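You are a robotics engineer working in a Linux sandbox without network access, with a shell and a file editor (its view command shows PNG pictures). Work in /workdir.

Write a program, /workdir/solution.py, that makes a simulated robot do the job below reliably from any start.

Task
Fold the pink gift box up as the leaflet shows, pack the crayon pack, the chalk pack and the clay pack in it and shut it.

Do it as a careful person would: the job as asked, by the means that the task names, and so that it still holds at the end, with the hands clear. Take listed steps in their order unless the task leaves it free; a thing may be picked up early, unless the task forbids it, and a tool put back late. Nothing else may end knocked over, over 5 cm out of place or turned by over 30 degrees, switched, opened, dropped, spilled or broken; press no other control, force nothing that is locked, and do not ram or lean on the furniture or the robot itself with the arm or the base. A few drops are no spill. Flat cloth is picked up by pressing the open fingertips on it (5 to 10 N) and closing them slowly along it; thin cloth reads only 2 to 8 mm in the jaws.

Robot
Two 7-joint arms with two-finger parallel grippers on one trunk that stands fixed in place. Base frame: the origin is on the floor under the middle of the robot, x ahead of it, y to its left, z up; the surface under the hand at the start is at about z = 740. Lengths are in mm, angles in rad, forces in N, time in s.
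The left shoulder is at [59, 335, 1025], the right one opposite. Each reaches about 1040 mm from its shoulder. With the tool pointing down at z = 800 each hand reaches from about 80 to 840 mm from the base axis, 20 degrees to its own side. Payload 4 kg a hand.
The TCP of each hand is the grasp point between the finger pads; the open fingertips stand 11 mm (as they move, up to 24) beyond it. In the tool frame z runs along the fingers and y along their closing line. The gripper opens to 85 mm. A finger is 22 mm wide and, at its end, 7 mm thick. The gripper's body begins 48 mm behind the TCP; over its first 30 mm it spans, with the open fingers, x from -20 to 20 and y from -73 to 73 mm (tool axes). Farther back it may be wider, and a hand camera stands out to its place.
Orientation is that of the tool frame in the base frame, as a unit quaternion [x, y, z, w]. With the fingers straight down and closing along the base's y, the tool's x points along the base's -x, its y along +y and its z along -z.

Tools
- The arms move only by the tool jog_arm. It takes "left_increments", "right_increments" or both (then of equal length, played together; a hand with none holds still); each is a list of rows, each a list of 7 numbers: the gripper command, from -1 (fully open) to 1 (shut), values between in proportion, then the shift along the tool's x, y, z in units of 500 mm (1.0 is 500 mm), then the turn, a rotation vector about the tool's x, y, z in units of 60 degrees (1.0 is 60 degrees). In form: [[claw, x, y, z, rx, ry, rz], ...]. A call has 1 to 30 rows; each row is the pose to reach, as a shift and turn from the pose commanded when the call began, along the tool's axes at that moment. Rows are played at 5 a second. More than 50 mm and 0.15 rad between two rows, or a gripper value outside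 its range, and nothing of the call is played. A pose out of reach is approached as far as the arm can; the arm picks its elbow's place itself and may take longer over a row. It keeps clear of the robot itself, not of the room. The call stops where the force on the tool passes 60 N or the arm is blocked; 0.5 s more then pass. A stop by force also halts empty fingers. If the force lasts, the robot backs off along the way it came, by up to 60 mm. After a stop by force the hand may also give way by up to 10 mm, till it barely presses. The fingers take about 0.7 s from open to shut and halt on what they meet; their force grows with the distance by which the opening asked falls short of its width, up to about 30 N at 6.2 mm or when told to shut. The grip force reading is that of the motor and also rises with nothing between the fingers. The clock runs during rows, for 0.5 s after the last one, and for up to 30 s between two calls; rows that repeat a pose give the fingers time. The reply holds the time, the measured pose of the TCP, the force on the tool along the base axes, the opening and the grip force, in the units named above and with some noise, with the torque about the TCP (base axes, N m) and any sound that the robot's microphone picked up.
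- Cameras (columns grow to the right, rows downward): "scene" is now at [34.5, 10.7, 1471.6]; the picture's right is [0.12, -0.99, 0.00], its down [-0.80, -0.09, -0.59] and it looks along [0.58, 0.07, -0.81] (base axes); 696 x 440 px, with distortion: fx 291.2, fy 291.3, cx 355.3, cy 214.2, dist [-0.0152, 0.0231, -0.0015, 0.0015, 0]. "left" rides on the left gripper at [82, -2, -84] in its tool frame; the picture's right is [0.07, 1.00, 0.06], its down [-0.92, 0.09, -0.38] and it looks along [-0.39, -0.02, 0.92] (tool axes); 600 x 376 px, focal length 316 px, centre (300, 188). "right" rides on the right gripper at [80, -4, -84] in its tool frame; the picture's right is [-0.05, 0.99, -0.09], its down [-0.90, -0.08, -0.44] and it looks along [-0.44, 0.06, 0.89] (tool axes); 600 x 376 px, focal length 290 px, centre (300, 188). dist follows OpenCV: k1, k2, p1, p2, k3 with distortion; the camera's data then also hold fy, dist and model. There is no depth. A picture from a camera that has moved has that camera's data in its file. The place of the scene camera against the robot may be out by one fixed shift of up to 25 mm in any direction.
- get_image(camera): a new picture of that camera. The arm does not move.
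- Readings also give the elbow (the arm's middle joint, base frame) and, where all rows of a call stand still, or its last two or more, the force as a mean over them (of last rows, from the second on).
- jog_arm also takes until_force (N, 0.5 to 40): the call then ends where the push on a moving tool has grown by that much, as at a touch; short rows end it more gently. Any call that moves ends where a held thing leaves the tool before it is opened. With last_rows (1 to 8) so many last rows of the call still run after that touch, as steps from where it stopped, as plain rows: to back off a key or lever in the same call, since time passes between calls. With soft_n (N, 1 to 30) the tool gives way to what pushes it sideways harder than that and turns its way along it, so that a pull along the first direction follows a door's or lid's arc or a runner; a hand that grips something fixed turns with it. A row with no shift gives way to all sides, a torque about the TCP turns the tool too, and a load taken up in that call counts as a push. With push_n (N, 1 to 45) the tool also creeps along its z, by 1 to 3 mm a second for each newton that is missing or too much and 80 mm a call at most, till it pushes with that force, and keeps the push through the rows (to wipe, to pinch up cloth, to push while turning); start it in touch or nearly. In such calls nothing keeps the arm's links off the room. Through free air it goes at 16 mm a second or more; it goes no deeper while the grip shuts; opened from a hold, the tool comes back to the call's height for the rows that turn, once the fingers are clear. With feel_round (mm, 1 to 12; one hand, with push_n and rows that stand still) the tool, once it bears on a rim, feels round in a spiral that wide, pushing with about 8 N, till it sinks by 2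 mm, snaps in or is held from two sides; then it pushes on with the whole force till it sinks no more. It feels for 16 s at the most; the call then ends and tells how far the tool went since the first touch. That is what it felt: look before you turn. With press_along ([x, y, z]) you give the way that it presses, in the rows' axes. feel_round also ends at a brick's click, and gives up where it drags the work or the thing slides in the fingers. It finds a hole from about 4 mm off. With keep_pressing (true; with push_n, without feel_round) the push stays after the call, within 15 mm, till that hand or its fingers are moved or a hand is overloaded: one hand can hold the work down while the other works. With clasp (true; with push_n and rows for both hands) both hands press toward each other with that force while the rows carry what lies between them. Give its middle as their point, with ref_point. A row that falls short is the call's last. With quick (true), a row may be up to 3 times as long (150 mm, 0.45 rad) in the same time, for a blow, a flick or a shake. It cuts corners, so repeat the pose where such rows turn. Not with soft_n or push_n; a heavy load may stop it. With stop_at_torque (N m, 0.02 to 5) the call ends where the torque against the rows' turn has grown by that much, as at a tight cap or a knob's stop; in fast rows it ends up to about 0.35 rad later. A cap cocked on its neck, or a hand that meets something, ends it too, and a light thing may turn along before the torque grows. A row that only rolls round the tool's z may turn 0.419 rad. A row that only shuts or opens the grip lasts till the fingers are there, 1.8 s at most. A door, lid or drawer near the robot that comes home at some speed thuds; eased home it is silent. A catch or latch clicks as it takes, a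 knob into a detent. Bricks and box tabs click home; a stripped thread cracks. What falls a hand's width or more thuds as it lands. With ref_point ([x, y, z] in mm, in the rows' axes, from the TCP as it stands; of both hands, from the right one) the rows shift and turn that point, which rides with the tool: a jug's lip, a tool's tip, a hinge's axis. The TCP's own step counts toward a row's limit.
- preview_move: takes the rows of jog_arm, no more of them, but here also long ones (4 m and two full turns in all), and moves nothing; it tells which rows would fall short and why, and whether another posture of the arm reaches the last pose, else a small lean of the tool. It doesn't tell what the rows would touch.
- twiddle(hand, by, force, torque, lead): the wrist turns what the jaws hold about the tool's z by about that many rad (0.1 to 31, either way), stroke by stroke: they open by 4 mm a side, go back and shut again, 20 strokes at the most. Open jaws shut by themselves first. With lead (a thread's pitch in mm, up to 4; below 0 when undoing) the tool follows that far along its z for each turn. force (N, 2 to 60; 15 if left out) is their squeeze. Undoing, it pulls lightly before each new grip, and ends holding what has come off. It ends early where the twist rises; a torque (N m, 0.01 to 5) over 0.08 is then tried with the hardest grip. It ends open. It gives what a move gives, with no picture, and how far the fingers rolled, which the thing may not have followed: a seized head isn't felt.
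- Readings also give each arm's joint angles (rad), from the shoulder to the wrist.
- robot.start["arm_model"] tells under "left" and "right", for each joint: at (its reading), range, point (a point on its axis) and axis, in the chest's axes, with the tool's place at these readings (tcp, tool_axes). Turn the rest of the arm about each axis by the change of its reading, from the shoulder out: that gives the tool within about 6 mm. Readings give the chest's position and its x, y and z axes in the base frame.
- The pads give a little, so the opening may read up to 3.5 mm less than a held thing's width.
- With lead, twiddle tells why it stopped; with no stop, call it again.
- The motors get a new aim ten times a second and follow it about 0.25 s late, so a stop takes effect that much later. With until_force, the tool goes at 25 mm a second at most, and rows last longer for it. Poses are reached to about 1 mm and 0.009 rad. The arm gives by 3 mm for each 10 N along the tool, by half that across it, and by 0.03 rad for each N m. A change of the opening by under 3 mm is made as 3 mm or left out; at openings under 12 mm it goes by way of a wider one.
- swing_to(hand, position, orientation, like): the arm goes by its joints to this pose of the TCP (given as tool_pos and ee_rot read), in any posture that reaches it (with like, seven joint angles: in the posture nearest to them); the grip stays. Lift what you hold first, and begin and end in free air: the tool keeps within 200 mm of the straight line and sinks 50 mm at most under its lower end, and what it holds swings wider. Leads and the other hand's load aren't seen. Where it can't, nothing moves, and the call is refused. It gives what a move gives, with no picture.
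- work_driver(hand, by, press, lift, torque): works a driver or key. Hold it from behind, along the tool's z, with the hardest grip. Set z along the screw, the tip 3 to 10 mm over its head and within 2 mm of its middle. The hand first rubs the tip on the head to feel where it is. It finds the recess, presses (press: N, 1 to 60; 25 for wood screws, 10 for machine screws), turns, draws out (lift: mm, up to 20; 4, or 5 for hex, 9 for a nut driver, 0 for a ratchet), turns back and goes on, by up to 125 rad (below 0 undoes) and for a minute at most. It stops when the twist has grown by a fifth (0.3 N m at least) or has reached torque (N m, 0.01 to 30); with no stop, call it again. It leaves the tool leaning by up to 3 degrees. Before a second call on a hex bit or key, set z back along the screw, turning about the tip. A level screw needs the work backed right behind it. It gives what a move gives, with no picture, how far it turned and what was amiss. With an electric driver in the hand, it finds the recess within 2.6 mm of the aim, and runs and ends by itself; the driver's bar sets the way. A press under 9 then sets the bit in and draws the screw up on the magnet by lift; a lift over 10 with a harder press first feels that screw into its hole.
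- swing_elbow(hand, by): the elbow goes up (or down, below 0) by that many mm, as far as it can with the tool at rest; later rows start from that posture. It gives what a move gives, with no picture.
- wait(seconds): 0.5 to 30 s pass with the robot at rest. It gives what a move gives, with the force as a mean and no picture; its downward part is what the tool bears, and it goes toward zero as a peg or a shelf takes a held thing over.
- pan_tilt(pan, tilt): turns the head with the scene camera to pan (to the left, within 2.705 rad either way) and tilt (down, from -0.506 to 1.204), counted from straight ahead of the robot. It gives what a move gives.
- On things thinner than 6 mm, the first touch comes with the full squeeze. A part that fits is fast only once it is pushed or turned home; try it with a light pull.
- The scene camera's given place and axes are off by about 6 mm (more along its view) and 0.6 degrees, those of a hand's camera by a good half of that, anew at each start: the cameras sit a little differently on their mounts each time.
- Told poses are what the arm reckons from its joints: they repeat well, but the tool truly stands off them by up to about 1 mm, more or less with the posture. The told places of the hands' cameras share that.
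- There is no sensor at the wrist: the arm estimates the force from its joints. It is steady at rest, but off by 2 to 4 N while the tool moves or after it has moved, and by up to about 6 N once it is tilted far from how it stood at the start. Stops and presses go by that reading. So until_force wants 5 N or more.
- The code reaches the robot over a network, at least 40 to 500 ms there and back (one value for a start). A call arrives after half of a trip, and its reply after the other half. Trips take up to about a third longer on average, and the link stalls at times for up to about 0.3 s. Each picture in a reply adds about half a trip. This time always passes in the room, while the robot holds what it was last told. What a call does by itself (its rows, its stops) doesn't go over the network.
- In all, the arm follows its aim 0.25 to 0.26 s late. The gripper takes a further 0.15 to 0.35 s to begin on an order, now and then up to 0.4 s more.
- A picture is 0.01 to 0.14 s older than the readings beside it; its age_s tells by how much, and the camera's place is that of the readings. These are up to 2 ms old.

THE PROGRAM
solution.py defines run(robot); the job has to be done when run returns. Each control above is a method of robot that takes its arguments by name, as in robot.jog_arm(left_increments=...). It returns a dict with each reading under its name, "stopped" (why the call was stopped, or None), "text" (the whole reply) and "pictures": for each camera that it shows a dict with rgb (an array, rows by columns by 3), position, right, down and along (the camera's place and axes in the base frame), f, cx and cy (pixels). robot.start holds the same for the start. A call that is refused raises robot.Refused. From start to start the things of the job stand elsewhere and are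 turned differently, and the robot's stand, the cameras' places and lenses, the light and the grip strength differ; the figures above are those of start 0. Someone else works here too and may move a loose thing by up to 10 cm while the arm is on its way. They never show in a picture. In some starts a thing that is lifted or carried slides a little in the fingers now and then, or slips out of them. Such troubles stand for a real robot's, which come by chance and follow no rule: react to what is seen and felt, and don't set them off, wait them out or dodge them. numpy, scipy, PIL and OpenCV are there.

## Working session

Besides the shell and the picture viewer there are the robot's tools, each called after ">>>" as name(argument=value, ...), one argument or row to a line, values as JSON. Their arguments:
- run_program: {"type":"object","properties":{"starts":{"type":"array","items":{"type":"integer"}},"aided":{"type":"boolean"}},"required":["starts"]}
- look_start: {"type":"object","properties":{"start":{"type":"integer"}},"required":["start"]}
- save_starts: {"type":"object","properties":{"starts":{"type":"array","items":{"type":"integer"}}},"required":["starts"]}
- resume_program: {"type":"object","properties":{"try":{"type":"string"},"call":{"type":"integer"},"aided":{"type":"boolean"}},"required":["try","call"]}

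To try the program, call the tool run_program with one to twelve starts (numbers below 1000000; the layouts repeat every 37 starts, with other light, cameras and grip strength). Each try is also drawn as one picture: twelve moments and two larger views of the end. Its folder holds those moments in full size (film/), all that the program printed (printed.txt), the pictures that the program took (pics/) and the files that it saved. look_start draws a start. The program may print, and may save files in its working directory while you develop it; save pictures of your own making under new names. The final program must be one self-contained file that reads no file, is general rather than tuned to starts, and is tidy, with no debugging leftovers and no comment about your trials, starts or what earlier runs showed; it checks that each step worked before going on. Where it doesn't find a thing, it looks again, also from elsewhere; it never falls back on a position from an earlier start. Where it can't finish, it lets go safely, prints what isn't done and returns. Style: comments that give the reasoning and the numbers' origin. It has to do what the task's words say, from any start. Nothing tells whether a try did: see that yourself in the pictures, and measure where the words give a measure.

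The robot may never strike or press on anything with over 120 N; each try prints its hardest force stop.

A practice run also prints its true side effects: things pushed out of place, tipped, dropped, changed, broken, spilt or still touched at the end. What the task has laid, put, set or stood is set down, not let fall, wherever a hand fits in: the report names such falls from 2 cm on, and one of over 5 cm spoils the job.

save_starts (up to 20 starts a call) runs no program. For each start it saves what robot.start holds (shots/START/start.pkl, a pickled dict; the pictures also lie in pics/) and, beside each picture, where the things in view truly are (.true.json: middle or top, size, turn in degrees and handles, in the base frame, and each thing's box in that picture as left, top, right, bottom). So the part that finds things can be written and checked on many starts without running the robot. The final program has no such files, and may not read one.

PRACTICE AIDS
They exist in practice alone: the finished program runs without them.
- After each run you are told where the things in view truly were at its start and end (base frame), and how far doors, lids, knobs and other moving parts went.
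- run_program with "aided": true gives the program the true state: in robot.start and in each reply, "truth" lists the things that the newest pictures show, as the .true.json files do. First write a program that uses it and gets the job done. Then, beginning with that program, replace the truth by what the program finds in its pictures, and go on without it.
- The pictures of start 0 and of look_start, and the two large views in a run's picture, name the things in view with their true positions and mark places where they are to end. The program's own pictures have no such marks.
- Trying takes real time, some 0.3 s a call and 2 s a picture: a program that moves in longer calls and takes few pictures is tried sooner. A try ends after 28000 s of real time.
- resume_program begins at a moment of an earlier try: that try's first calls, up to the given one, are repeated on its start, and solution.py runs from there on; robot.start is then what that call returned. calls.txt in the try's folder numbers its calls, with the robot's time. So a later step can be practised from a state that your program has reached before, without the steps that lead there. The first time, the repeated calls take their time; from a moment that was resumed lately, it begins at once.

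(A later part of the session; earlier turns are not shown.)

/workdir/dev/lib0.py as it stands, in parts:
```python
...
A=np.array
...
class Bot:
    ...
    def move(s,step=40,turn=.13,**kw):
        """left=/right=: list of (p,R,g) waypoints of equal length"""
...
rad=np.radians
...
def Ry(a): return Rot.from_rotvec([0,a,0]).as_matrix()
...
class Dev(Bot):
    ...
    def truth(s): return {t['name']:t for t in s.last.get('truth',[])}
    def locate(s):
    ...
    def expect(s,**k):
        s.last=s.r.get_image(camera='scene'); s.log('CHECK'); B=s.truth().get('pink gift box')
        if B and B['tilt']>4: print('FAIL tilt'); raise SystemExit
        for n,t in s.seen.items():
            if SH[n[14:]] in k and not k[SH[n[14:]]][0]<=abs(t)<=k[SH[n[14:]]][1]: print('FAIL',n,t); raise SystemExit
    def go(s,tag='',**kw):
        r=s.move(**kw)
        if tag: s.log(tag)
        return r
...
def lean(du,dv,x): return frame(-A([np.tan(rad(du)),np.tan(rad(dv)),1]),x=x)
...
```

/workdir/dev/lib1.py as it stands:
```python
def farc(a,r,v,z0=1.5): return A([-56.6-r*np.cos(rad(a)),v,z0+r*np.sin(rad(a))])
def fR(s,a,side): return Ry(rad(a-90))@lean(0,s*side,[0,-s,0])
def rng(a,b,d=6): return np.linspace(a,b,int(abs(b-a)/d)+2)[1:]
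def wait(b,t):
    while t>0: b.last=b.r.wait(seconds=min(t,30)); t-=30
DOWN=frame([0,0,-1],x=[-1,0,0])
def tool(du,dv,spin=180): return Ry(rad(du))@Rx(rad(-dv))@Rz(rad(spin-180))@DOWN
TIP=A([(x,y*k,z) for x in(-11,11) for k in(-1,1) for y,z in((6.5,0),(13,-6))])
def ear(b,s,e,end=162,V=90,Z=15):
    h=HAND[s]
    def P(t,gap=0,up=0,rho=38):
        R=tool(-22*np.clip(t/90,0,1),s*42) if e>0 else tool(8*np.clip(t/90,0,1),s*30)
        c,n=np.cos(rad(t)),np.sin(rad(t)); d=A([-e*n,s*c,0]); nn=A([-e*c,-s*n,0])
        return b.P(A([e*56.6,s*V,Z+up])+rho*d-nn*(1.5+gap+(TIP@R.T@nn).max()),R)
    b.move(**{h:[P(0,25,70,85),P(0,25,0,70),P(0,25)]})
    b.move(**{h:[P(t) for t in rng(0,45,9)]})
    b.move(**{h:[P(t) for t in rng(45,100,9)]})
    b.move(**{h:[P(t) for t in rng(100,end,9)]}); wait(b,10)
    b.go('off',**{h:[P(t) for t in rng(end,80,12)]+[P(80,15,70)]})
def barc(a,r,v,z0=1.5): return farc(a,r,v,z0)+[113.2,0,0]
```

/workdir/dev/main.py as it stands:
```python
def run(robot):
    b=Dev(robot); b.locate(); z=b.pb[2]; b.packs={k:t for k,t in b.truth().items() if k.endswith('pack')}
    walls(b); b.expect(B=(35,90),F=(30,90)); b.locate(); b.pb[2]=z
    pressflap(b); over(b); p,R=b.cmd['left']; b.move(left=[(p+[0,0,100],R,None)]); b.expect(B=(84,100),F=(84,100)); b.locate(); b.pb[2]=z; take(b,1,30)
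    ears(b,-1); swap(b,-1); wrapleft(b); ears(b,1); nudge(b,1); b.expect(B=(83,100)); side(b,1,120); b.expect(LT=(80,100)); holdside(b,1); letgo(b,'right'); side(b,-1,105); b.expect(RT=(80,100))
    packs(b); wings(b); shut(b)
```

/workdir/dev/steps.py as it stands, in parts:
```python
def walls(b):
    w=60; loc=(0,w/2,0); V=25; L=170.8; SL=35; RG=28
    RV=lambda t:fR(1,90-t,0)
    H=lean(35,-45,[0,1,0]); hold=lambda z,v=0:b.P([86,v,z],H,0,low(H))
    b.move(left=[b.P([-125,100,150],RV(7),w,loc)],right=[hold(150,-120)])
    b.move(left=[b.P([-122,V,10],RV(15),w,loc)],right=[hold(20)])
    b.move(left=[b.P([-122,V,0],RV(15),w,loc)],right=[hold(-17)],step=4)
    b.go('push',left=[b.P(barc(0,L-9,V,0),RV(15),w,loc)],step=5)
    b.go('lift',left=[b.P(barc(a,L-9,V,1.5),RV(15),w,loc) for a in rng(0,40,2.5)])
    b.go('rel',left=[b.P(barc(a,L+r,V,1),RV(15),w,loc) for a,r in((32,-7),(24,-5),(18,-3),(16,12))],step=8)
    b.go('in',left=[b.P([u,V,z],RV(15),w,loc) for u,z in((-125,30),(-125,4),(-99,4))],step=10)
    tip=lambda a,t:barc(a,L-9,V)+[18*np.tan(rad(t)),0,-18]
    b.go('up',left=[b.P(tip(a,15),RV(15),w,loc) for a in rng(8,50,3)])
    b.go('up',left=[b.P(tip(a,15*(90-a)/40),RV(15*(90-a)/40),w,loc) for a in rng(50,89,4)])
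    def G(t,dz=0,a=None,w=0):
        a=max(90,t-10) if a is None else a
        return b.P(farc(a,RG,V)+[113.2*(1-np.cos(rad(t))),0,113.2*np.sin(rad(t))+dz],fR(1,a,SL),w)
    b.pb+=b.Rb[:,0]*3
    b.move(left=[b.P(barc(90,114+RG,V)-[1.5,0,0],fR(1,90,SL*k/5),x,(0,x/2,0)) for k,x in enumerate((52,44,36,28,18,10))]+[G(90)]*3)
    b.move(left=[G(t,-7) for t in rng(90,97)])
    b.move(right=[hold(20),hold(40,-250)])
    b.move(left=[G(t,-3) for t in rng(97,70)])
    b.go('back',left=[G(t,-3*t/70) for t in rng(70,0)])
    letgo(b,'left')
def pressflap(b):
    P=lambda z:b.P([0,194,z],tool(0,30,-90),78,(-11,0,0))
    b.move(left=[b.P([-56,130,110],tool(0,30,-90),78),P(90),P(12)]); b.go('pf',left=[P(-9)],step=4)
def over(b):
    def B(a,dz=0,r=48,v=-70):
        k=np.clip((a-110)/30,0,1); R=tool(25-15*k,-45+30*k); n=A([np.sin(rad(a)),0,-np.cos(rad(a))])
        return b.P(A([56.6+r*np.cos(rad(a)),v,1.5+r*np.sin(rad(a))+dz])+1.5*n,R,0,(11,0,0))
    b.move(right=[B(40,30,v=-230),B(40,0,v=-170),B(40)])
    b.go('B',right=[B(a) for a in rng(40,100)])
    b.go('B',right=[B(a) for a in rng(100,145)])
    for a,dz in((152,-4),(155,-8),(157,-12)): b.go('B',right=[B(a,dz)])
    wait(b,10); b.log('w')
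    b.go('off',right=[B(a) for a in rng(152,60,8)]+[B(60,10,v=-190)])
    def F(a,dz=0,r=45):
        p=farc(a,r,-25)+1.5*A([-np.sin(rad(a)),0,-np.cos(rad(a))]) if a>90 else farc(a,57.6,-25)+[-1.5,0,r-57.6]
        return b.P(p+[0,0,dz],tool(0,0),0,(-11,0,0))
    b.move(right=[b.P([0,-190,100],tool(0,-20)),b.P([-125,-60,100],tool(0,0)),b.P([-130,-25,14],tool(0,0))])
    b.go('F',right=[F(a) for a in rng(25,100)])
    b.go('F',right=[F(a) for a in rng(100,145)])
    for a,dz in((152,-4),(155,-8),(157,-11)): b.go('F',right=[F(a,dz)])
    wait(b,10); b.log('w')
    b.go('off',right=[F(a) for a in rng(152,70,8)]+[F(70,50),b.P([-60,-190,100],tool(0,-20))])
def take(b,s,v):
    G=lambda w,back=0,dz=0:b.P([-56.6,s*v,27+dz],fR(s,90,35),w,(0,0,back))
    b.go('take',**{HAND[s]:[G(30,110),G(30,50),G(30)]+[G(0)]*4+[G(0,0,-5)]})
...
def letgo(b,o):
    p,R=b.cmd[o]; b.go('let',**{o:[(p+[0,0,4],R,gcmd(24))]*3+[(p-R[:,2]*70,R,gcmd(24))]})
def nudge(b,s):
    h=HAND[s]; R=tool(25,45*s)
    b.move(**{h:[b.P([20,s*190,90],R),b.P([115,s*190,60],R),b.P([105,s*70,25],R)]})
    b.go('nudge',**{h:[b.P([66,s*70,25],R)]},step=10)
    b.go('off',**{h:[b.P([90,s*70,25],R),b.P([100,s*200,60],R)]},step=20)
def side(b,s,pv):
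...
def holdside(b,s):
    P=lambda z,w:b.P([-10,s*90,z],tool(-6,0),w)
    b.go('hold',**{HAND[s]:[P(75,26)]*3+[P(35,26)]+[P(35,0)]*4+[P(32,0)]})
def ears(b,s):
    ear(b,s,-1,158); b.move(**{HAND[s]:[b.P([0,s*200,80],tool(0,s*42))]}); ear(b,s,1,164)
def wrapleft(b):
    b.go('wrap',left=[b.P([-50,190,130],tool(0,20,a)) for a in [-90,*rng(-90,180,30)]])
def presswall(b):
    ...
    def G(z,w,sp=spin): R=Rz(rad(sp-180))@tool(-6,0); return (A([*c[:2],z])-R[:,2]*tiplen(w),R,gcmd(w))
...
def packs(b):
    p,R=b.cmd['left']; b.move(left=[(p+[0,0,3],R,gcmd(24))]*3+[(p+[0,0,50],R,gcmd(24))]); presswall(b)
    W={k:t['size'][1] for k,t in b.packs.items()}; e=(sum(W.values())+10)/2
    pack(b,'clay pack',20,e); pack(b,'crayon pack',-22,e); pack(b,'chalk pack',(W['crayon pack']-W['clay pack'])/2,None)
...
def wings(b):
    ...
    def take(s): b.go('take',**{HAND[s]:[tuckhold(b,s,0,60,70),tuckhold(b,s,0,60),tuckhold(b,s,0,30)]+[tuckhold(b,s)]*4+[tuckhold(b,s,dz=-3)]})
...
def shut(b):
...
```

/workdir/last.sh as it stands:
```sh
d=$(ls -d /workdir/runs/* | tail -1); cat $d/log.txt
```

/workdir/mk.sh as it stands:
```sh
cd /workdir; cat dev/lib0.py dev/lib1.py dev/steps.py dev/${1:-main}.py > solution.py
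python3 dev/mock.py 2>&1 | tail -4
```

>>> run_program(
  starts=[30],
  aided=true,
)

```text
start 30: the program crashed; ended at 43 s after 16 calls; force stops 0; side effects: none; picture: runs/044_start30/film.png
truly, at the start (base frame, mm): pink gift box middle [450.0, 192.0, 745.0], turned -92.0 degrees; crayon pack middle [746.0, -181.0, 758.0], turned 84.0 degrees; pink gift box inside top [454.0, 192.0, 746.0], turned -92.0 degrees; chalk pack middle [667.0, -203.0, 761.0], turned -95.0 degrees; clay pack middle [593.0, -215.0, 759.0], turned -42.0 degrees; orange paint bottle middle [447.0, -338.0, 806.0], turned -78.0 degrees; gift board middle [678.0, -205.0, 746.0], turned 104.0 degrees; pink gift box front wall middle [365.0, 195.0, 745.0], turned to 0.0 degrees (shut 90.0, open 0.0); pink gift box right inner wall middle [443.0, 5.0, 745.0], turned to 0.0 degrees (shut 90.0, open 0.0); pink gift box right outer wall middle [446.0, 69.0, 745.0], turned to -0.0 degrees (shut 90.0, open 0.0); pink gift box back wall middle [536.0, 189.0, 745.0], turned to -0.0 degrees (shut 90.0, open 0.0); pink gift box right front ear middle [362.0, 80.0, 745.0], turned to -0.0 degrees (shut 90.0, open 0.0); pink gift box right wall top middle [444.0, 37.0, 745.0], turned to 0.0 degrees (shut 90.0, open 0.0); pink gift box left outer wall middle [455.0, 314.0, 745.0], turned to -0.0 degrees (shut 90.0, open 0.0); pink gift box left front ear middle [371.0, 310.0, 745.0], turned to -0.0 degrees (shut 90.0, open 0.0); pink gift box right back ear middle [530.0, 74.0, 745.0], turned to 0.0 degrees (shut 90.0, open 0.0)
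truly, at the end (base frame, mm): pink gift box middle [472.0, 193.0, 745.0], turned -93.0 degrees; crayon pack middle [746.0, -181.0, 758.0], turned 84.0 degrees; pink gift box inside top [476.0, 193.0, 746.0], turned -93.0 degrees; chalk pack middle [667.0, -203.0, 761.0], turned -95.0 degrees; clay pack middle [593.0, -215.0, 759.0], turned -42.0 degrees; pink gift box left front ear middle [403.0, 312.0, 764.0], turned to -0.0 degrees (shut 90.0, open 0.0); pink gift box front wall middle [395.0, 197.0, 764.0], turned to 43.8 degrees (shut 90.0, open 0.0); pink gift box right inner wall middle [461.0, 6.0, 745.0], turned to -0.0 degrees (shut 90.0, open 0.0); pink gift box left outer wall middle [479.0, 315.0, 745.0], turned to 0.4 degrees (shut 90.0, open 0.0); pink gift box right wall top middle [463.0, 38.0, 745.0], turned to 0.0 degrees (shut 90.0, open 0.0); pink gift box right back ear middle [541.0, 74.0, 764.0], turned to 0.1 degrees (shut 90.0, open 0.0); pink gift box left wall top middle [481.0, 347.0, 745.0], turned to -0.0 degrees (shut 90.0, open 0.0); pink gift box right lid wing middle [601.0, 82.0, 826.0], turned to 0.1 degrees (shut 90.0, open 0.0); pink gift box right outer wall middle [465.0, 70.0, 745.0], turned to 0.0 degrees (shut 90.0, open 0.0); pink gift box left inner wall middle [483.0, 379.0, 745.0], turned to -0.0 degrees (shut 90.0, open 0.0); pink gift box left back ear middle [554.0, 303.0, 764.0], turned to 0.2 degrees (shut 90.0, open 0.0)
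truly, parts that move: pink gift box front wall turns from 90 (shut) to 0 (open) degrees: 0 at the start, -6.2 to 89.2 on the way, 43.8 at the end; pink gift box right inner wall turns from 90 (shut) to 0 (open) degrees: 0 at the start, 0 to 0 on the way, -0 at the end; pink gift box right outer wall turns from 90 (shut) to 0 (open) degrees: -0 at the start, -1.4 to 2.5 on the way, 0 at the end; pink gift box back wall turns from 90 (shut) to 0 (open) degrees: -0 at the start, -0 to 96.5 on the way, 45.6 at the end; pink gift box right front ear turns from 90 (shut) to 0 (open) degrees: -0 at the start, -0.9 to -0 on the way, -0.9 at the end; pink gift box right wall top turns from 90 (shut) to 0 (open) degrees: 0 at the start, 0 to 0 on the way, 0 at the end; pink gift box left outer wall turns from 90 (shut) to 0 (open) degrees: -0 at the start, -0.4 to 2.4 on the way, 0.4 at the end; pink gift box left front ear turns from 90 (shut) to 0 (open) degrees: -0 at the start, -0 to -0 on the way, -0 at the end
Traceback (most recent call last):
  File "solution.py", line 296, in run
    walls(b); b.expect(B=(35,90),F=(30,90)); b.locate(); b.pb[2]=z
              ~~~~~~~~^^^^^^^^^^^^^^^^^^^^^
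  File "solution.py", line 108, in expect
    s.last=s.r.get_image(camera='scene'); s.log('CHECK'); B=s.truth().get('pink gift box')
                                          ~~~~~^^^^^^^^^
  File "solution.py", line 94, in log
    T=s.truth(); o=f"{tag} {s.last['time_s']:.0f}s"
                            ~~~~~~^^^^^^^^^^
KeyError: 'time_s'
```

```bash
cd /workdir && sh last.sh | head -60
```

```text
push 11s box[1, 1, 2] y-2 t0  |l -82,25,9 F-7,-1,5 w62.4 |r 86,9,9 F-4,-7,25 w0.0 E242,1382
lift 15s box[14, 1, 35] y-2 t36 B=35 F=6 RO=2 |l -43,25,113 F-9,1,1 w62.4 |r 88,10,9 F-1,-5,24 w0.0 E220,1424
rel 18s box[4, 1, 11] y-2 t10 B=10 F=1 |l -90,25,59 F0,1,-1 w60.3 |r 88,10,9 F-1,-5,24 w0.0 E227,1417
in 21s box[4, 1, 10] y-2 t8 LO=2 |l -73,25,12 F-7,3,1 w61.5 |r 88,10,9 F-1,-5,23 w0.0 E271,1382
up 25s box[23, 2, 44] y-2 t48 B=48 F=4 |l -14,24,116 F-2,2,1 w60.9 |r 89,10,9 F-1,-5,24 w0.0 E173,1406
up 28s box[57, 1, 58] y-2 t87 B=87 |l 84,25,145 F-2,0,-1 w60.3 |r 89,10,9 F-1,-5,23 w0.0 E140,1345
back 40s box[0, 0, 2] y-2 t0 F=89 B=46 |l -57,25,30 F1,1,1 w3.3 |r 86,-240,49 F-3,-2,2 w0.0 E282,1327
let 42s box[19, 2, 2] y-3 t0 F=44 RO=0 |l -56,66,87 F1,-1,-2 w24.0 |r 86,-240,49 F-2,-1,1 w0.0 E295,1361
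```

```bash
cd /workdir && sed -i "s/s.last=s.r.get_image(camera='scene'); s.log/s.r.get_image(camera='scene'); s.log/" dev/lib0.py && sh mk.sh
```

```text
mock ok 159 short in calls [(2, 'l'), (3, 'l')] ('max left elbow y', np.float64(433.0), 'call', 63)
```

>>> run_program(
  starts=[30],
  aided=true,
)

```text
start 30: the program ran to its end; ended at 109 s after 37 calls; force stops 0; side effects: none; picture: runs/045_start30/film.png
truly, at the start (base frame, mm): pink gift box middle [450.0, 192.0, 745.0], turned -92.0 degrees; crayon pack middle [746.0, -181.0, 758.0], turned 84.0 degrees; pink gift box inside top [454.0, 192.0, 746.0], turned -92.0 degrees; chalk pack middle [667.0, -203.0, 761.0], turned -95.0 degrees; clay pack middle [593.0, -215.0, 759.0], turned -42.0 degrees; orange paint bottle middle [447.0, -338.0, 806.0], turned -78.0 degrees; gift board middle [678.0, -205.0, 746.0], turned 104.0 degrees; pink gift box front wall middle [365.0, 195.0, 745.0], turned to 0.0 degrees (shut 90.0, open 0.0); pink gift box right inner wall middle [443.0, 5.0, 745.0], turned to 0.0 degrees (shut 90.0, open 0.0); pink gift box right outer wall middle [446.0, 69.0, 745.0], turned to -0.0 degrees (shut 90.0, open 0.0); pink gift box back wall middle [536.0, 189.0, 745.0], turned to -0.0 degrees (shut 90.0, open 0.0); pink gift box right front ear middle [362.0, 80.0, 745.0], turned to -0.0 degrees (shut 90.0, open 0.0); pink gift box right wall top middle [444.0, 37.0, 745.0], turned to 0.0 degrees (shut 90.0, open 0.0); pink gift box left outer wall middle [455.0, 314.0, 745.0], turned to -0.0 degrees (shut 90.0, open 0.0); pink gift box left front ear middle [371.0, 310.0, 745.0], turned to -0.0 degrees (shut 90.0, open 0.0); pink gift box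 right back ear middle [530.0, 74.0, 745.0], turned to 0.0 degrees (shut 90.0, open 0.0)
truly, at the end (base frame, mm): pink gift box middle [446.0, 226.0, 745.0], turned -100.0 degrees; crayon pack middle [746.0, -181.0, 758.0], turned 84.0 degrees; pink gift box inside top [450.0, 225.0, 746.0], turned -100.0 degrees; chalk pack middle [667.0, -203.0, 761.0], turned -95.0 degrees; clay pack middle [593.0, -215.0, 759.0], turned -42.0 degrees; pink gift box left wall top middle [472.0, 379.0, 745.0], turned to -0.1 degrees (shut 90.0, open 0.0); pink gift box left inner wall middle [478.0, 410.0, 745.0], turned to 0.1 degrees (shut 90.0, open 0.0); pink gift box left outer wall middle [467.0, 347.0, 745.0], turned to 0.0 degrees (shut 90.0, open 0.0); pink gift box left back ear middle [542.0, 326.0, 762.0], turned to 0.3 degrees (shut 90.0, open 0.0); pink gift box right inner wall middle [414.0, 42.0, 747.0], turned to 1.1 degrees (shut 90.0, open 0.0); pink gift box left front ear middle [386.0, 353.0, 758.0], turned to -0.0 degrees (shut 90.0, open 0.0); pink gift box right wall top middle [419.0, 74.0, 745.0], turned to 1.0 degrees (shut 90.0, open 0.0); pink gift box left lid wing middle [605.0, 303.0, 817.0], turned to 0.1 degrees (shut 90.0, open 0.0); pink gift box right outer wall middle [425.0, 105.0, 745.0], turned to 0.6 degrees (shut 90.0, open 0.0); pink gift box right back ear middle [495.0, 105.0, 772.0], turned to 31.9 degrees (shut 90.0, open 0.0); pink gift box right front ear middle [346.0, 127.0, 758.0], turned to -1.0 degrees (shut 90.0, open 0.0)
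truly, parts that move: pink gift box front wall turns from 90 (shut) to 0 (open) degrees: 0 at the start, -6.4 to 89.1 on the way, 29.2 at the end; pink gift box right inner wall turns from 90 (shut) to 0 (open) degrees: 0 at the start, 0 to 1.3 on the way, 1.1 at the end; pink gift box right outer wall turns from 90 (shut) to 0 (open) degrees: -0 at the start, -2.9 to 2.4 on the way, 0.6 at the end; pink gift box back wall turns from 90 (shut) to 0 (open) degrees: -0 at the start, -0 to 96.6 on the way, 39.5 at the end; pink gift box right front ear turns from 90 (shut) to 0 (open) degrees: -0 at the start, -1.4 to -0 on the way, -1 at the end; pink gift box right wall top turns from 90 (shut) to 0 (open) degrees: 0 at the start, 0 to 1.3 on the way, 1 at the end; pink gift box left outer wall turns from 90 (shut) to 0 (open) degrees: -0 at the start, -0.3 to 2.6 on the way, 0 at the end; pink gift box left front ear turns from 90 (shut) to 0 (open) degrees: -0 at the start, -0 to -0 on the way, -0 at the end
```

```bash
cd /workdir && sh last.sh | sed -n 9,70p
```

```text
CHECK 42s box[20, 3, 2] y-3 t0  |l -57,66,87 F1,-1,-2 w24.0 |r 85,-241,49 F-4,-2,2 w0.0 E295,1361
pf 47s box[0, 0, 2] y-3 t0 LO=-0 |l 1,184,7 F-2,-2,19 w80.7 |r 70,-242,49 F-2,-3,1 w0.0 E351,1265
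B 55s box[7, 17, 7] y1 t3 rbe=61 LO=3 rw=-41 RO=-3 B=94 |l -1,190,6 F-4,6,20 w82.5 |r 68,-74,45 F6,-12,3 w0.0 E352,1263
B 57s box[-18, 27, 2] y-7 t0 LO=0 rw=-138 RO=-0 |l 2,191,5 F1,6,13 w83.7 |r 36,-75,33 F4,-16,12 w0.0 E353,1264
B 58s box[-23, 31, 2] y-9 t0 rbe=57 rw=-140 |l 2,190,4 F1,6,11 w83.7 |r 29,-72,21 F-1,-9,7 w0.0 E353,1264
B 59s box[-27, 33, 2] y-10 t0 rbe=49 |l 2,190,4 F2,5,11 w83.7 |r 27,-70,14 F0,-9,4 w0.0 E354,1264
B 60s box[-29, 32, 2] y-10 t0 rbe=32 |l 2,189,4 F2,4,11 w83.7 |r 26,-69,9 F-0,-4,4 w0.0 E354,1264
w 71s box[-29, 32, 2] y-10 t0  |l 2,189,4 F2,5,10 w83.7 |r 26,-69,9 F-0,-4,5 w0.0 E354,1264
off 76s box[-28, 32, 2] y-10 t0 rw=-84 B=39 |l 2,188,3 F2,3,11 w83.1 |r 91,-190,47 F-2,-3,2 w0.0 E353,1264
F 84s box[-28, 32, 2] y-10 t0 F=29 |l 2,188,3 F2,2,10 w83.1 |r -61,-25,46 F-3,0,2 w0.0 E354,1264
F 86s box[-28, 32, 2] y-10 t0  |l 2,188,3 F2,3,10 w83.1 |r -32,-25,28 F-2,-1,3 w0.0 E354,1264
F 87s box[-28, 32, 2] y-10 t0  |l 2,188,3 F2,3,10 w83.1 |r -28,-25,20 F-3,1,3 w0.0 E354,1264
F 88s box[-28, 32, 2] y-10 t0  |l 2,188,3 F2,3,10 w83.1 |r -27,-25,15 F-3,-1,5 w0.0 E354,1264
F 89s box[-28, 32, 2] y-10 t0  |l 2,188,3 F2,3,10 w83.1 |r -26,-24,10 F-1,-1,3 w0.0 E354,1264
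w 100s box[-28, 32, 2] y-10 t0  |l 2,188,3 F2,3,10 w83.1 |r -26,-25,10 F-2,-1,4 w0.0 E354,1264
off 105s box[-28, 32, 2] y-10 t0  |l 2,188,3 F1,3,10 w83.1 |r -60,-189,100 F0,1,2 w0.0 E354,1264
  STOP stopped in row 3 (left hand): the held thing left the tool; the commanded pose is now the measured one
CHECK 108s box[-28, 31, 2] y-10 t0  |l -0,185,96 F2,-2,-1 w78.3 |r -60,-190,100 F-2,1,1 w0.0 E337,1320
FAIL pink gift box back wall 39.4
```

```bash
cd /workdir && python3 - <<'E'
s=open('dev/lib1.py').read()
s=s.replace("def fR(s,a,side): return Ry(rad(a-90))@lean(0,s*side,[0,-s,0])","def fR(s,a,side): return tool(a-90,s*side,90)")
open('dev/lib1.py','w').write(s)
s=open('dev/steps.py').read()
s=s.replace("w=60; loc=(0,w/2,0); V=25","w=60; loc=(0,-w/2,0); V=25").replace("x,(0,x/2,0)) for k,x in enum","x,(0,-x/2,0)) for k,x in enum")
s=s.replace("    b.move(left=[b.P([-125,100,150],RV(7),w,loc)],right=[hold(150,-120)])","    b.move(left=[b.P([-60,60,200],tool(0,0,a),w) for a in rng(-180,90,60)])\n    b.move(left=[b.P([-125,60,150],RV(7),w,loc)],right=[hold(150,-120)])")
s=s.replace("    b.move(left=[G(t,-3) for t in rng(97,70)])\n","    b.go('book',left=[G(t,-6) for t in rng(97,122)]); wait(b,8)\n    b.move(left=[G(t,-3) for t in rng(122,70)])\n")
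a=s.index("def pressflap"); e=s.index("    b.go('B',right=[B(a) for a in rng(100,145)])")
s=s[:a]+'''def pressflap(b):
    P=lambda z:b.P([0,170,z],tool(0,25,90),80,(11,0,0))
    b.move(left=[b.P([-56,130,110],tool(0,25,90),80),P(90),P(12)]); b.go('pf',left=[P(-20)],step=4)
def over(b):
    def B(a,dz=0,r=48,v=-80):
        R=tool(np.clip(102-a,0,45),-42); n=A([np.sin(rad(a)),0,-np.cos(rad(a))])
        return b.P(A([56.6+r*np.cos(rad(a)),v,1.5+r*np.sin(rad(a))+dz])+1.5*n,R,0,(11,-6.5,0))
    b.move(right=[B(40,30,v=-230),B(40,0,v=-170),B(40)])
    b.go('B',right=[B(a) for a in rng(40,100)])
'''+s[e:]
s=s.replace("def wrapleft(b):\n    b.go('wrap',left=[b.P([-50,190,130],tool(0,20,a)) for a in [-90,*rng(-90,180,30)]])","def wrapleft(b):\n    b.go('wrap',left=[b.P([-50,190,130],tool(0,30,a)) for a in (90,135,180)])")
open('dev/steps.py','w').write(s)
E
sh mk.sh
```

```text
mock ok 161 short in calls [] ('max left elbow y', np.float64(470.0), 'call', 65)
```

>>> run_program(
  starts=[30],
  aided=true,
)

```text
start 30: the program ran to its end; ended at 129 s after 41 calls; force stops 0; side effects: none; picture: runs/046_start30/film.png
truly, at the start (base frame, mm): pink gift box middle [450.0, 192.0, 745.0], turned -92.0 degrees; crayon pack middle [746.0, -181.0, 758.0], turned 84.0 degrees; pink gift box inside top [454.0, 192.0, 746.0], turned -92.0 degrees; chalk pack middle [667.0, -203.0, 761.0], turned -95.0 degrees; clay pack middle [593.0, -215.0, 759.0], turned -42.0 degrees; orange paint bottle middle [447.0, -338.0, 806.0], turned -78.0 degrees; gift board middle [678.0, -205.0, 746.0], turned 104.0 degrees; pink gift box front wall middle [365.0, 195.0, 745.0], turned to 0.0 degrees (shut 90.0, open 0.0); pink gift box right inner wall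 middle [443.0, 5.0, 745.0], turned to 0.0 degrees (shut 90.0, open 0.0); pink gift box right outer wall middle [446.0, 69.0, 745.0], turned to -0.0 degrees (shut 90.0, open 0.0); pink gift box back wall middle [536.0, 189.0, 745.0], turned to -0.0 degrees (shut 90.0, open 0.0); pink gift box right front ear middle [362.0, 80.0, 745.0], turned to -0.0 degrees (shut 90.0, open 0.0); pink gift box right wall top middle [444.0, 37.0, 745.0], turned to 0.0 degrees (shut 90.0, open 0.0); pink gift box left outer wall middle [455.0, 314.0, 745.0], turned to -0.0 degrees (shut 90.0, open 0.0); pink gift box left front ear middle [371.0, 310.0, 745.0], turned to -0.0 degrees (shut 90.0, open 0.0); pink gift box right back ear middle [530.0, 74.0, 745.0], turned to 0.0 degrees (shut 90.0, open 0.0)
truly, at the end (base frame, mm): pink gift box middle [474.0, 196.0, 745.0], turned -93.0 degrees; crayon pack middle [746.0, -181.0, 758.0], turned 84.0 degrees; pink gift box inside top [478.0, 195.0, 746.0], turned -93.0 degrees; chalk pack middle [667.0, -203.0, 761.0], turned -95.0 degrees; clay pack middle [593.0, -215.0, 759.0], turned -42.0 degrees; pink gift box left lid wing middle [541.0, 295.0, 858.0], turned to 0.0 degrees (shut 90.0, open 0.0); pink gift box left wall top middle [482.0, 350.0, 745.0], turned to -0.6 degrees (shut 90.0, open 0.0); pink gift box left inner wall middle [484.0, 382.0, 745.0], turned to 0.6 degrees (shut 90.0, open 0.0); pink gift box left outer wall middle [481.0, 318.0, 745.0], turned to 0.0 degrees (shut 90.0, open 0.0); pink gift box left back ear middle [544.0, 306.0, 772.0], turned to -13.1 degrees (shut 90.0, open 0.0); pink gift box left front ear middle [411.0, 308.0, 774.0], turned to -38.0 degrees (shut 90.0, open 0.0); pink gift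 box right front ear middle [400.0, 90.0, 774.0], turned to -38.0 degrees (shut 90.0, open 0.0); pink gift box right inner wall middle [465.0, 9.0, 745.0], turned to -0.0 degrees (shut 90.0, open 0.0); pink gift box right wall top middle [467.0, 41.0, 745.0], turned to 0.0 degrees (shut 90.0, open 0.0); pink gift box right lid wing middle [530.0, 89.0, 858.0], turned to 0.1 degrees (shut 90.0, open 0.0); pink gift box right outer wall middle [468.0, 73.0, 745.0], turned to 0.0 degrees (shut 90.0, open 0.0)
truly, parts that move: pink gift box front wall turns from 90 (shut) to 0 (open) degrees: 0 at the start, -8.9 to 160.1 on the way, 160.1 at the end; pink gift box right inner wall turns from 90 (shut) to 0 (open) degrees: 0 at the start, 0 to 0 on the way, -0 at the end; pink gift box right outer wall turns from 90 (shut) to 0 (open) degrees: -0 at the start, -1.5 to 2.4 on the way, 0 at the end; pink gift box back wall turns from 90 (shut) to 0 (open) degrees: -0 at the start, -0 to 148 on the way, 87.6 at the end; pink gift box right front ear turns from 90 (shut) to 0 (open) degrees: -0 at the start, -70.2 to -0 on the way, -38 at the end; pink gift box right wall top turns from 90 (shut) to 0 (open) degrees: 0 at the start, 0 to 0 on the way, 0 at the end; pink gift box left outer wall turns from 90 (shut) to 0 (open) degrees: -0 at the start, -0.2 to 2.4 on the way, 0 at the end; pink gift box left front ear turns from 90 (shut) to 0 (open) degrees: -0 at the start, -70.2 to -0 on the way, -38 at the end
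```

```bash
cd /workdir && sh last.sh | sed -n 6,70p
```

```text
up 37s box[57, 2, 58] y-2 t87 B=86 |l 83,25,145 F-3,-0,0 w60.9 |r 89,10,9 F-1,-6,24 w0.0 E132,1340
book 46s box[89, 0, 50] y-3 t121 F=-9 LO=-0 RO=-1 B=121 |l 129,23,124 F4,-3,10 w3.3 |r 85,-241,49 F-2,-1,2 w0.0 E281,1231
back 60s box[0, 1, 2] y-2 t0 F=89 B=60 |l -56,25,29 F2,-1,-0 w3.3 |r 85,-241,48 F-2,-2,2 w0.0 E274,1325
let 62s box[19, 4, 2] y-3 t0 F=44 |l -57,65,87 F1,2,-3 w24.0 |r 85,-241,48 F-1,-1,3 w0.0 E291,1358
CHECK 62s box[19, 4, 2] y-3 t0  |l -57,65,87 F1,2,-3 w24.0 |r 85,-241,48 F-1,-1,3 w0.0 E291,1358
pf 67s box[0, 0, 2] y-3 t0  |l 1,160,6 F-6,-3,41 w87.3 |r 69,-244,49 F-1,-2,1 w0.0 E306,1276
B 74s box[0, 0, 2] y-3 t0 B=99 |l 1,160,6 F-6,-3,41 w87.3 |r 61,-75,54 F3,-1,1 w0.0 E306,1276
B 77s box[0, 0, 2] y-3 t0 rbe=-2 lbe=-2 B=137 |l 1,160,6 F-6,-3,41 w87.3 |r 31,-74,38 F3,-2,9 w0.0 E306,1276
B 78s box[0, 0, 2] y-3 t0 rbe=-6 lbe=-6 B=141 |l 1,160,6 F-5,-3,41 w87.3 |r 29,-74,35 F3,-4,17 w0.0 E306,1276
B 79s box[0, 0, 2] y-3 t0 rbe=-14 lbe=-14 B=144 |l 1,160,6 F-5,-3,40 w87.3 |r 29,-73,32 F3,-4,23 w0.0 E306,1276
B 80s box[0, 0, 2] y-3 t0 rbe=-21 lbe=-21 B=147 |l 1,160,6 F-5,-3,40 w87.3 |r 29,-73,29 F2,-4,26 w0.0 E306,1276
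w 91s box[0, 0, 2] y-3 t0 rbe=-27 lbe=-28 |l 1,160,6 F-6,-3,40 w87.3 |r 29,-73,28 F2,-4,26 w0.0 E306,1276
off 96s box[0, 0, 2] y-3 t0 lbe=-13 rbe=-13 |l 1,160,6 F-6,-4,42 w87.3 |r 93,-185,48 F-0,-1,1 w0.0 E306,1276
F 104s box[1, 0, 2] y-3 t0 F=97 B=88 |l 1,160,6 F-5,-4,42 w87.3 |r -62,-25,47 F-7,-1,4 w0.0 E307,1276
F 106s box[1, 0, 2] y-3 t0 F=138 lfe=-2 rfe=-3 |l 1,160,6 F-5,-4,42 w87.3 |r -33,-24,33 F-8,-3,8 w0.0 E307,1276
F 107s box[1, 0, 2] y-3 t0 F=142 lfe=-7 rfe=-7 |l 1,160,6 F-5,-4,41 w87.3 |r -31,-24,30 F-12,-7,17 w0.0 E307,1276
F 108s box[1, 0, 2] y-3 t0 F=145 lfe=-16 rfe=-16 |l 1,160,6 F-5,-4,40 w87.3 |r -29,-25,28 F-12,-7,23 w0.0 E307,1276
F 110s box[1, 0, 2] y-3 t0 F=148 lfe=-24 rfe=-24 |l 1,160,6 F-5,-4,41 w87.3 |r -27,-24,26 F-12,-8,26 w0.0 E307,1276
w 120s box[1, 0, 2] y-3 t0 F=160 rfe=-70 lfe=-70 |l 1,160,6 F-5,-4,41 w87.3 |r -23,-24,18 F-4,-2,12 w0.0 E307,1276
off 126s box[1, 0, 2] y-3 t0 lfe=-38 rfe=-38 |l 1,160,6 F-6,-3,42 w87.3 |r -60,-189,100 F-2,-1,2 w0.0 E306,1276
  STOP stopped in row 3 (left hand): the held thing left the tool; the commanded pose is now the measured one
CHECK 128s box[1, 1, 2] y-3 t0  |l -0,160,85 F-1,-1,-1 w80.4 |r -61,-191,101 F-1,2,1 w0.0 E301,1329
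FAIL pink gift box front wall 160.1
```

```bash
cd /workdir
python3 - <<'E'
s=open('dev/steps.py').read()
s=s.replace("""for t in rng(70,0)])
    letgo(b,'left')""","""for t in rng(70,0)])
    b.go('F',left=[G(0,-6,a) for a in rng(90,139)]); wait(b,8)
    b.go('F',left=[G(0,-4,a) for a in rng(139,84)])
    letgo(b,'left')""")
a=s.index("    def F(a,dz=0,r=45)"); e=s.index("def take(b,s,v)")
s=s[:a]+s[e:]
open('dev/steps.py','w').write(s)
s=open('dev/lib1.py').read()
s=s.replace("b.move(**{h:[P(0,25,70,85),P(0,25,0,70),P(0,25)]})\n    b.move(**{h:[P(t) for t in rng(0,45,9)]})","t0=-25 if e>0 and Z<50 else 0\n    b.move(**{h:[P(0,25,70,85),P(t0,25,0,70),P(t0,25)]})\n    b.move(**{h:[P(t) for t in rng(t0,45,9)]})")
open('dev/lib1.py','w').write(s)
open('dev/main.py','w').write('''def run(robot):
    b=Dev(robot); b.locate(); z=b.pb[2]; b.packs={k:t for k,t in b.truth().items() if k.endswith('pack')}
    walls(b); b.expect(B=(45,90)); b.locate(); b.pb[2]=z
    pressflap(b); over(b); ears(b,-1,164); b.move(right=[b.P([-50,-190,130],tool(0,-30,a)) for a in (180,135,90)]); b.expect(rbe=(80,110),rfe=(80,110)); take(b,-1,40)
    p,R=b.cmd['left']; b.move(left=[(p+[0,0,100],R,None)])
    wrapleft(b); ears(b,1); nudge(b,1); b.expect(B=(83,100)); side(b,1,120); b.expect(LT=(80,100)); holdside(b,1); letgo(b,'right'); side(b,-1,105); b.expect(RT=(80,100))
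    packs(b); wings(b); shut(b)
''')
s=open('dev/steps.py').read()
s=s.replace("def ears(b,s):\n    ear(b,s,-1,158)","def ears(b,s,f=158):\n    ear(b,s,-1,f)")
open('dev/steps.py','w').write(s)
E
sh mk.sh
```

```text
mock ok 155 short in calls [] ('max left elbow y', np.float64(474.0), 'call', 59)
```

>>> run_program(
  starts=[30],
  aided=true,
)

```text
start 30: the program ran to its end; ended at 313 s after 104 calls; force stops 0; side effects: gift box left front ear is still touched; gift box right inner is still touched; picture: runs/047_start30/film.png
truly, at the start (base frame, mm): pink gift box middle [450.0, 192.0, 745.0], turned -92.0 degrees; crayon pack middle [746.0, -181.0, 758.0], turned 84.0 degrees; pink gift box inside top [454.0, 192.0, 746.0], turned -92.0 degrees; chalk pack middle [667.0, -203.0, 761.0], turned -95.0 degrees; clay pack middle [593.0, -215.0, 759.0], turned -42.0 degrees; orange paint bottle middle [447.0, -338.0, 806.0], turned -78.0 degrees; gift board middle [678.0, -205.0, 746.0], turned 104.0 degrees; pink gift box front wall middle [365.0, 195.0, 745.0], turned to 0.0 degrees (shut 90.0, open 0.0); pink gift box right inner wall middle [443.0, 5.0, 745.0], turned to 0.0 degrees (shut 90.0, open 0.0); pink gift box right outer wall middle [446.0, 69.0, 745.0], turned to -0.0 degrees (shut 90.0, open 0.0); pink gift box back wall middle [536.0, 189.0, 745.0], turned to -0.0 degrees (shut 90.0, open 0.0); pink gift box right front ear middle [362.0, 80.0, 745.0], turned to -0.0 degrees (shut 90.0, open 0.0); pink gift box right wall top middle [444.0, 37.0, 745.0], turned to 0.0 degrees (shut 90.0, open 0.0); pink gift box left outer wall middle [455.0, 314.0, 745.0], turned to -0.0 degrees (shut 90.0, open 0.0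); pink gift box left front ear middle [371.0, 310.0, 745.0], turned to -0.0 degrees (shut 90.0, open 0.0); pink gift box right back ear middle [530.0, 74.0, 745.0], turned to 0.0 degrees (shut 90.0, open 0.0)
truly, at the end (base frame, mm): pink gift box middle [450.0, 192.0, 745.0], turned -94.0 degrees; crayon pack middle [746.0, -181.0, 758.0], turned 84.0 degrees; pink gift box inside top [454.0, 192.0, 746.0], turned -94.0 degrees; chalk pack middle [667.0, -203.0, 761.0], turned -95.0 degrees; clay pack middle [593.0, -215.0, 759.0], turned -42.0 degrees; pink gift box left front ear middle [426.0, 284.0, 771.0], turned to 88.4 degrees (shut 90.0, open 0.0); pink gift box right inner wall middle [443.0, 86.0, 806.0], turned to 66.6 degrees (shut 90.0, open 0.0); pink gift box left back ear middle [490.0, 280.0, 774.0], turned to 89.5 degrees (shut 90.0, open 0.0); pink gift box left outer wall middle [458.0, 314.0, 745.0], turned to 0.9 degrees (shut 90.0, open 0.0); pink gift box right wall top middle [442.0, 60.0, 791.0], turned to 41.0 degrees (shut 90.0, open 0.0); pink gift box right lid wing middle [510.0, 85.0, 858.0], turned to 0.1 degrees (shut 90.0, open 0.0); pink gift box right back ear middle [479.0, 100.0, 774.0], turned to 89.4 degrees (shut 90.0, open 0.0); pink gift box right front ear middle [414.0, 104.0, 771.0], turned to 89.4 degrees (shut 90.0, open 0.0); pink gift box right outer wall middle [443.0, 79.0, 766.0], turned to 48.1 degrees (shut 90.0, open 0.0); pink gift box left wall top middle [460.0, 347.0, 746.0], turned to -0.2 degrees (shut 90.0, open 0.0); pink gift box left lid wing middle [523.0, 291.0, 858.0], turned to 1.1 degrees (shut 90.0, open 0.0)
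truly, parts that move: pink gift box front wall turns from 90 (shut) to 0 (open) degrees: 0 at the start, -8.5 to 139.7 on the way, 91.5 at the end; pink gift box right inner wall turns from 90 (shut) to 0 (open) degrees: 0 at the start, 0 to 110.8 on the way, 66.6 at the end; pink gift box right outer wall turns from 90 (shut) to 0 (open) degrees: -0 at the start, -1.1 to 90.4 on the way, 48.1 at the end; pink gift box back wall turns from 90 (shut) to 0 (open) degrees: -0 at the start, -0 to 147.9 on the way, 84.6 at the end; pink gift box right front ear turns from 90 (shut) to 0 (open) degrees: -0 at the start, -6.9 to 157.4 on the way, 89.4 at the end; pink gift box right wall top turns from 90 (shut) to 0 (open) degrees: 0 at the start, 0 to 72.5 on the way, 41 at the end; pink gift box left outer wall turns from 90 (shut) to 0 (open) degrees: -0 at the start, -0.4 to 7.3 on the way, 0.9 at the end; pink gift box left front ear turns from 90 (shut) to 0 (open) degrees: -0 at the start, -6.9 to 160.1 on the way, 88.4 at the end
```

```bash
cd /workdir && sh last.sh | sed -n 9,64p | sed 's/ E[0-9]*,[0-9]*//'
```

```text
F 63s box[0, 2, 2] y-2 t0 F=139 lfe=-3 rfe=-4 |l -35,25,20 F-0,-0,13 w2.7 |r 85,-240,49 F-3,-2,4 w0.0
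F 75s box[0, 1, 2] y-2 t0 F=84 lfe=-1 rfe=-1 |l -59,25,29 F1,4,11 w3.3 |r 85,-240,49 F-2,-2,4 w0.0
let 76s box[0, 2, 2] y-2 t0  |l -66,65,82 F1,-0,-1 w24.0 |r 85,-240,49 F-2,-2,2 w0.0
CHECK 76s box[0, 2, 2] y-2 t0  |l -66,65,82 F1,-0,-1 w24.0 |r 85,-240,49 F-2,-2,2 w0.0
pf 82s box[0, 0, 2] y-2 t0  |l 1,160,6 F-2,-2,41 w86.7 |r 86,-242,49 F-2,-2,0 w0.0
B 89s box[0, 0, 2] y-2 t0 B=99 |l 1,160,6 F-3,-2,42 w87.3 |r 61,-74,53 F3,-2,2 w0.0
B 92s box[0, 0, 2] y-2 t0 rbe=-2 lbe=-2 B=137 |l 1,160,6 F-2,-2,41 w87.3 |r 32,-75,38 F5,-6,9 w0.0
B 93s box[0, 0, 2] y-2 t0 rbe=-6 lbe=-6 B=140 |l 1,160,6 F-3,-2,41 w87.3 |r 30,-74,34 F3,-5,17 w0.0
B 94s box[0, 0, 2] y-2 t0 rbe=-13 lbe=-13 B=144 |l 1,160,6 F-3,-2,41 w87.3 |r 29,-73,32 F4,-3,22 w0.0
B 95s box[0, 0, 2] y-2 t0 rbe=-20 lbe=-20 B=146 |l 1,160,6 F-3,-2,41 w87.3 |r 29,-73,29 F3,-5,27 w0.0
w 106s box[0, 0, 2] y-2 t0 rbe=-27 lbe=-28 |l 1,160,6 F-3,-2,41 w87.3 |r 29,-73,28 F3,-4,26 w0.0
off 111s box[0, 0, 2] y-2 t0 lbe=-13 rbe=-13 |l 1,160,6 F-3,-2,43 w87.3 |r 93,-185,48 F-1,-2,1 w0.0
off 135s box[0, 0, 2] y-2 t0 rfe=93 |l 1,160,6 F-3,-2,43 w87.3 |r -24,-123,84 F-1,-1,2 w0.0
off 162s box[1, 0, 2] y-2 t0 rbe=94 |l 1,160,6 F-3,-2,43 w87.3 |r 24,-122,86 F0,0,1 w0.0
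CHECK 167s box[1, 0, 2] y-2 t0 B=78 |l 1,160,6 F-3,-2,44 w87.3 |r -50,-190,130 F-1,1,2 w0.0
take 171s box[1, 0, 2] y-2 t0 F=90 |l 1,160,6 F-3,-2,42 w87.3 |r -56,-40,27 F-2,-3,10 w2.7
  STOP stopped in row 3 (left hand): the held thing left the tool; the commanded pose is now the measured one
wrap 178s box[1, 0, 2] y-2 t0  |l -50,190,130 F1,-1,-2 w0.0 |r -56,-39,26 F-1,-3,12 w2.7
off 200s box[1, 0, 2] y-2 t0 lfe=95 |l -24,123,85 F1,2,-2 w0.0 |r -55,-39,26 F-0,-3,10 w2.7
off 225s box[1, 0, 2] y-2 t0 lbe=94 |l 23,121,86 F3,0,-2 w0.0 |r -56,-39,26 F-1,-1,6 w2.7
nudge 230s box[0, 1, 2] y-2 t0 B=92 |l 67,70,25 F3,-0,-1 w0.0 |r -56,-39,25 F-1,-1,6 w3.3
off 233s box[0, 0, 2] y-2 t0 B=88 |l 100,200,60 F0,-1,-2 w0.0 |r -56,-39,25 F-1,-1,6 w3.3
CHECK 233s box[0, 0, 2] y-2 t0  |l 100,200,60 F0,-1,-2 w0.0 |r -56,-39,25 F-1,-1,6 w3.3
to 235s box[0, 0, 2] y-2 t0  |l 1,235,7 F2,-0,0 w0.0 |r -56,-39,25 F-1,-1,5 w3.3
tilt 237s box[0, -7, 2] y-3 t0 B=85 |l 2,235,7 F2,-0,0 w0.0 |r -57,-45,34 F-1,-0,4 w2.7
flat 240s box[1, -2, 2] y-2 t0  |l 2,208,9 F2,0,-1 w0.0 |r -56,-39,31 F-2,-7,19 w3.3
up 245s box[1, -1, 2] y-2 t0  |l 1,102,97 F-0,0,-1 w0.0 |r -56,-39,31 F-2,-6,18 w3.3
r2 250s box[1, -1, 2] y-2 t0  |l 1,77,52 F1,1,-1 w42.0 |r -56,-39,31 F-2,-6,19 w3.3
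r3 253s box[1, -1, 2] y-2 t0  |l -0,74,7 F-1,-0,-0 w42.0 |r -56,-39,31 F-2,-6,19 w3.3
c12 257s box[1, -1, 2] y-2 t0  |l 0,89,7 F-1,-1,0 w11.7 |r -56,-39,31 F-2,-6,19 w3.3
c0 259s box[1, -1, 2] y-2 t0 lfe=90 lbe=90 |l -0,90,7 F-0,-1,0 w2.7 |r -56,-39,31 F-2,-6,18 w3.3
open 262s box[1, -1, 2] y-2 t0  |l 0,90,7 F-0,-1,0 w24.0 |r -56,-39,31 F-2,-6,18 w3.3
press 267s box[1, -1, 2] y-2 t0  |l -0,90,49 F-0,1,1 w0.0 |r -56,-38,31 F-2,-5,18 w3.3
up 268s box[1, -1, 2] y-2 t0  |l -0,89,75 F1,0,-1 w0.0 |r -56,-38,31 F-2,-5,18 w3.3
CHECK 268s box[1, -1, 2] y-2 t0  |l -0,89,75 F1,0,-1 w0.0 |r -56,-38,31 F-2,-5,18 w3.3
hold 272s box[1, -1, 2] y-2 t0  |l -9,90,34 F-1,-0,7 w2.7 |r -55,-38,31 F-1,-5,18 w3.3
let 274s box[1, -1, 2] y-2 t0  |l -9,90,33 F0,0,5 w2.7 |r -57,-81,80 F-1,-1,2 w24.0
to 279s box[1, -1, 2] y-2 t0  |l -9,90,33 F1,-0,5 w2.7 |r 2,-235,8 F-2,-2,1 w0.0
tilt 281s box[0, 0, 14] y-3 t8 LO=7 |l -10,94,33 F1,-0,0 w3.3 |r 2,-235,8 F-2,-2,1 w0.0
flat 284s box[-1, -2, 3] y-3 t1 RI=4 LO=1 RT=5 RO=9 F=92 |l -10,90,33 F1,2,2 w2.7 |r 1,-209,8 F-2,-3,2 w0.0
up 288s box[-1, -2, 3] y-3 t1 RO=85 |l -10,90,33 F1,1,1 w2.7 |r 0,-103,98 F-1,-2,1 w0.0
r2 294s box[-1, 0, 2] y-3 t0 RT=68 RI=22 RO=90 |l -10,90,32 F1,3,1 w3.3 |r 1,-77,55 F-2,-4,8 w43.5
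r3 297s box[0, -1, 2] y-3 t0 RI=72 RT=72 |l -9,90,33 F1,2,2 w3.3 |r -1,-75,9 F-2,-4,9 w42.3
  STOP stopped in row 9 (right hand): the held thing left the tool; the commanded pose is now the measured one
c12 301s box[0, -1, 2] y-2 t0 RI=108 rfe=90 RT=70 rbe=90 |l -10,90,33 F1,0,4 w2.7 |r -0,-90,7 F-2,3,1 w11.1
c0 303s box[0, -1, 2] y-2 t0 RI=111 |l -10,90,33 F1,-0,4 w2.7 |r -0,-90,7 F-2,2,1 w9.3
open 306s box[0, -1, 2] y-2 t0 RI=106 RT=65 |l -10,90,33 F2,-0,4 w2.7 |r -0,-90,7 F-2,1,1 w24.3
press 311s box[-3, -2, 2] y-4 t0 RI=75 RT=45 rbe=98 RO=53 |l -10,90,32 F0,-0,2 w2.7 |r 1,-85,62 F-3,-1,22 w0.0
up 312s box[-3, -2, 2] y-4 t0 RI=68 RT=41 rbe=89 RO=48 |l -10,90,32 F-0,-1,2 w2.7 |r -0,-90,74 F-1,-1,1 w0.0
CHECK 312s box[-3, -2, 2] y-4 t0  |l -10,90,32 F-0,-1,2 w2.7 |r -0,-90,74 F-1,-1,1 w0.0
FAIL pink gift box right wall top 41.1
```

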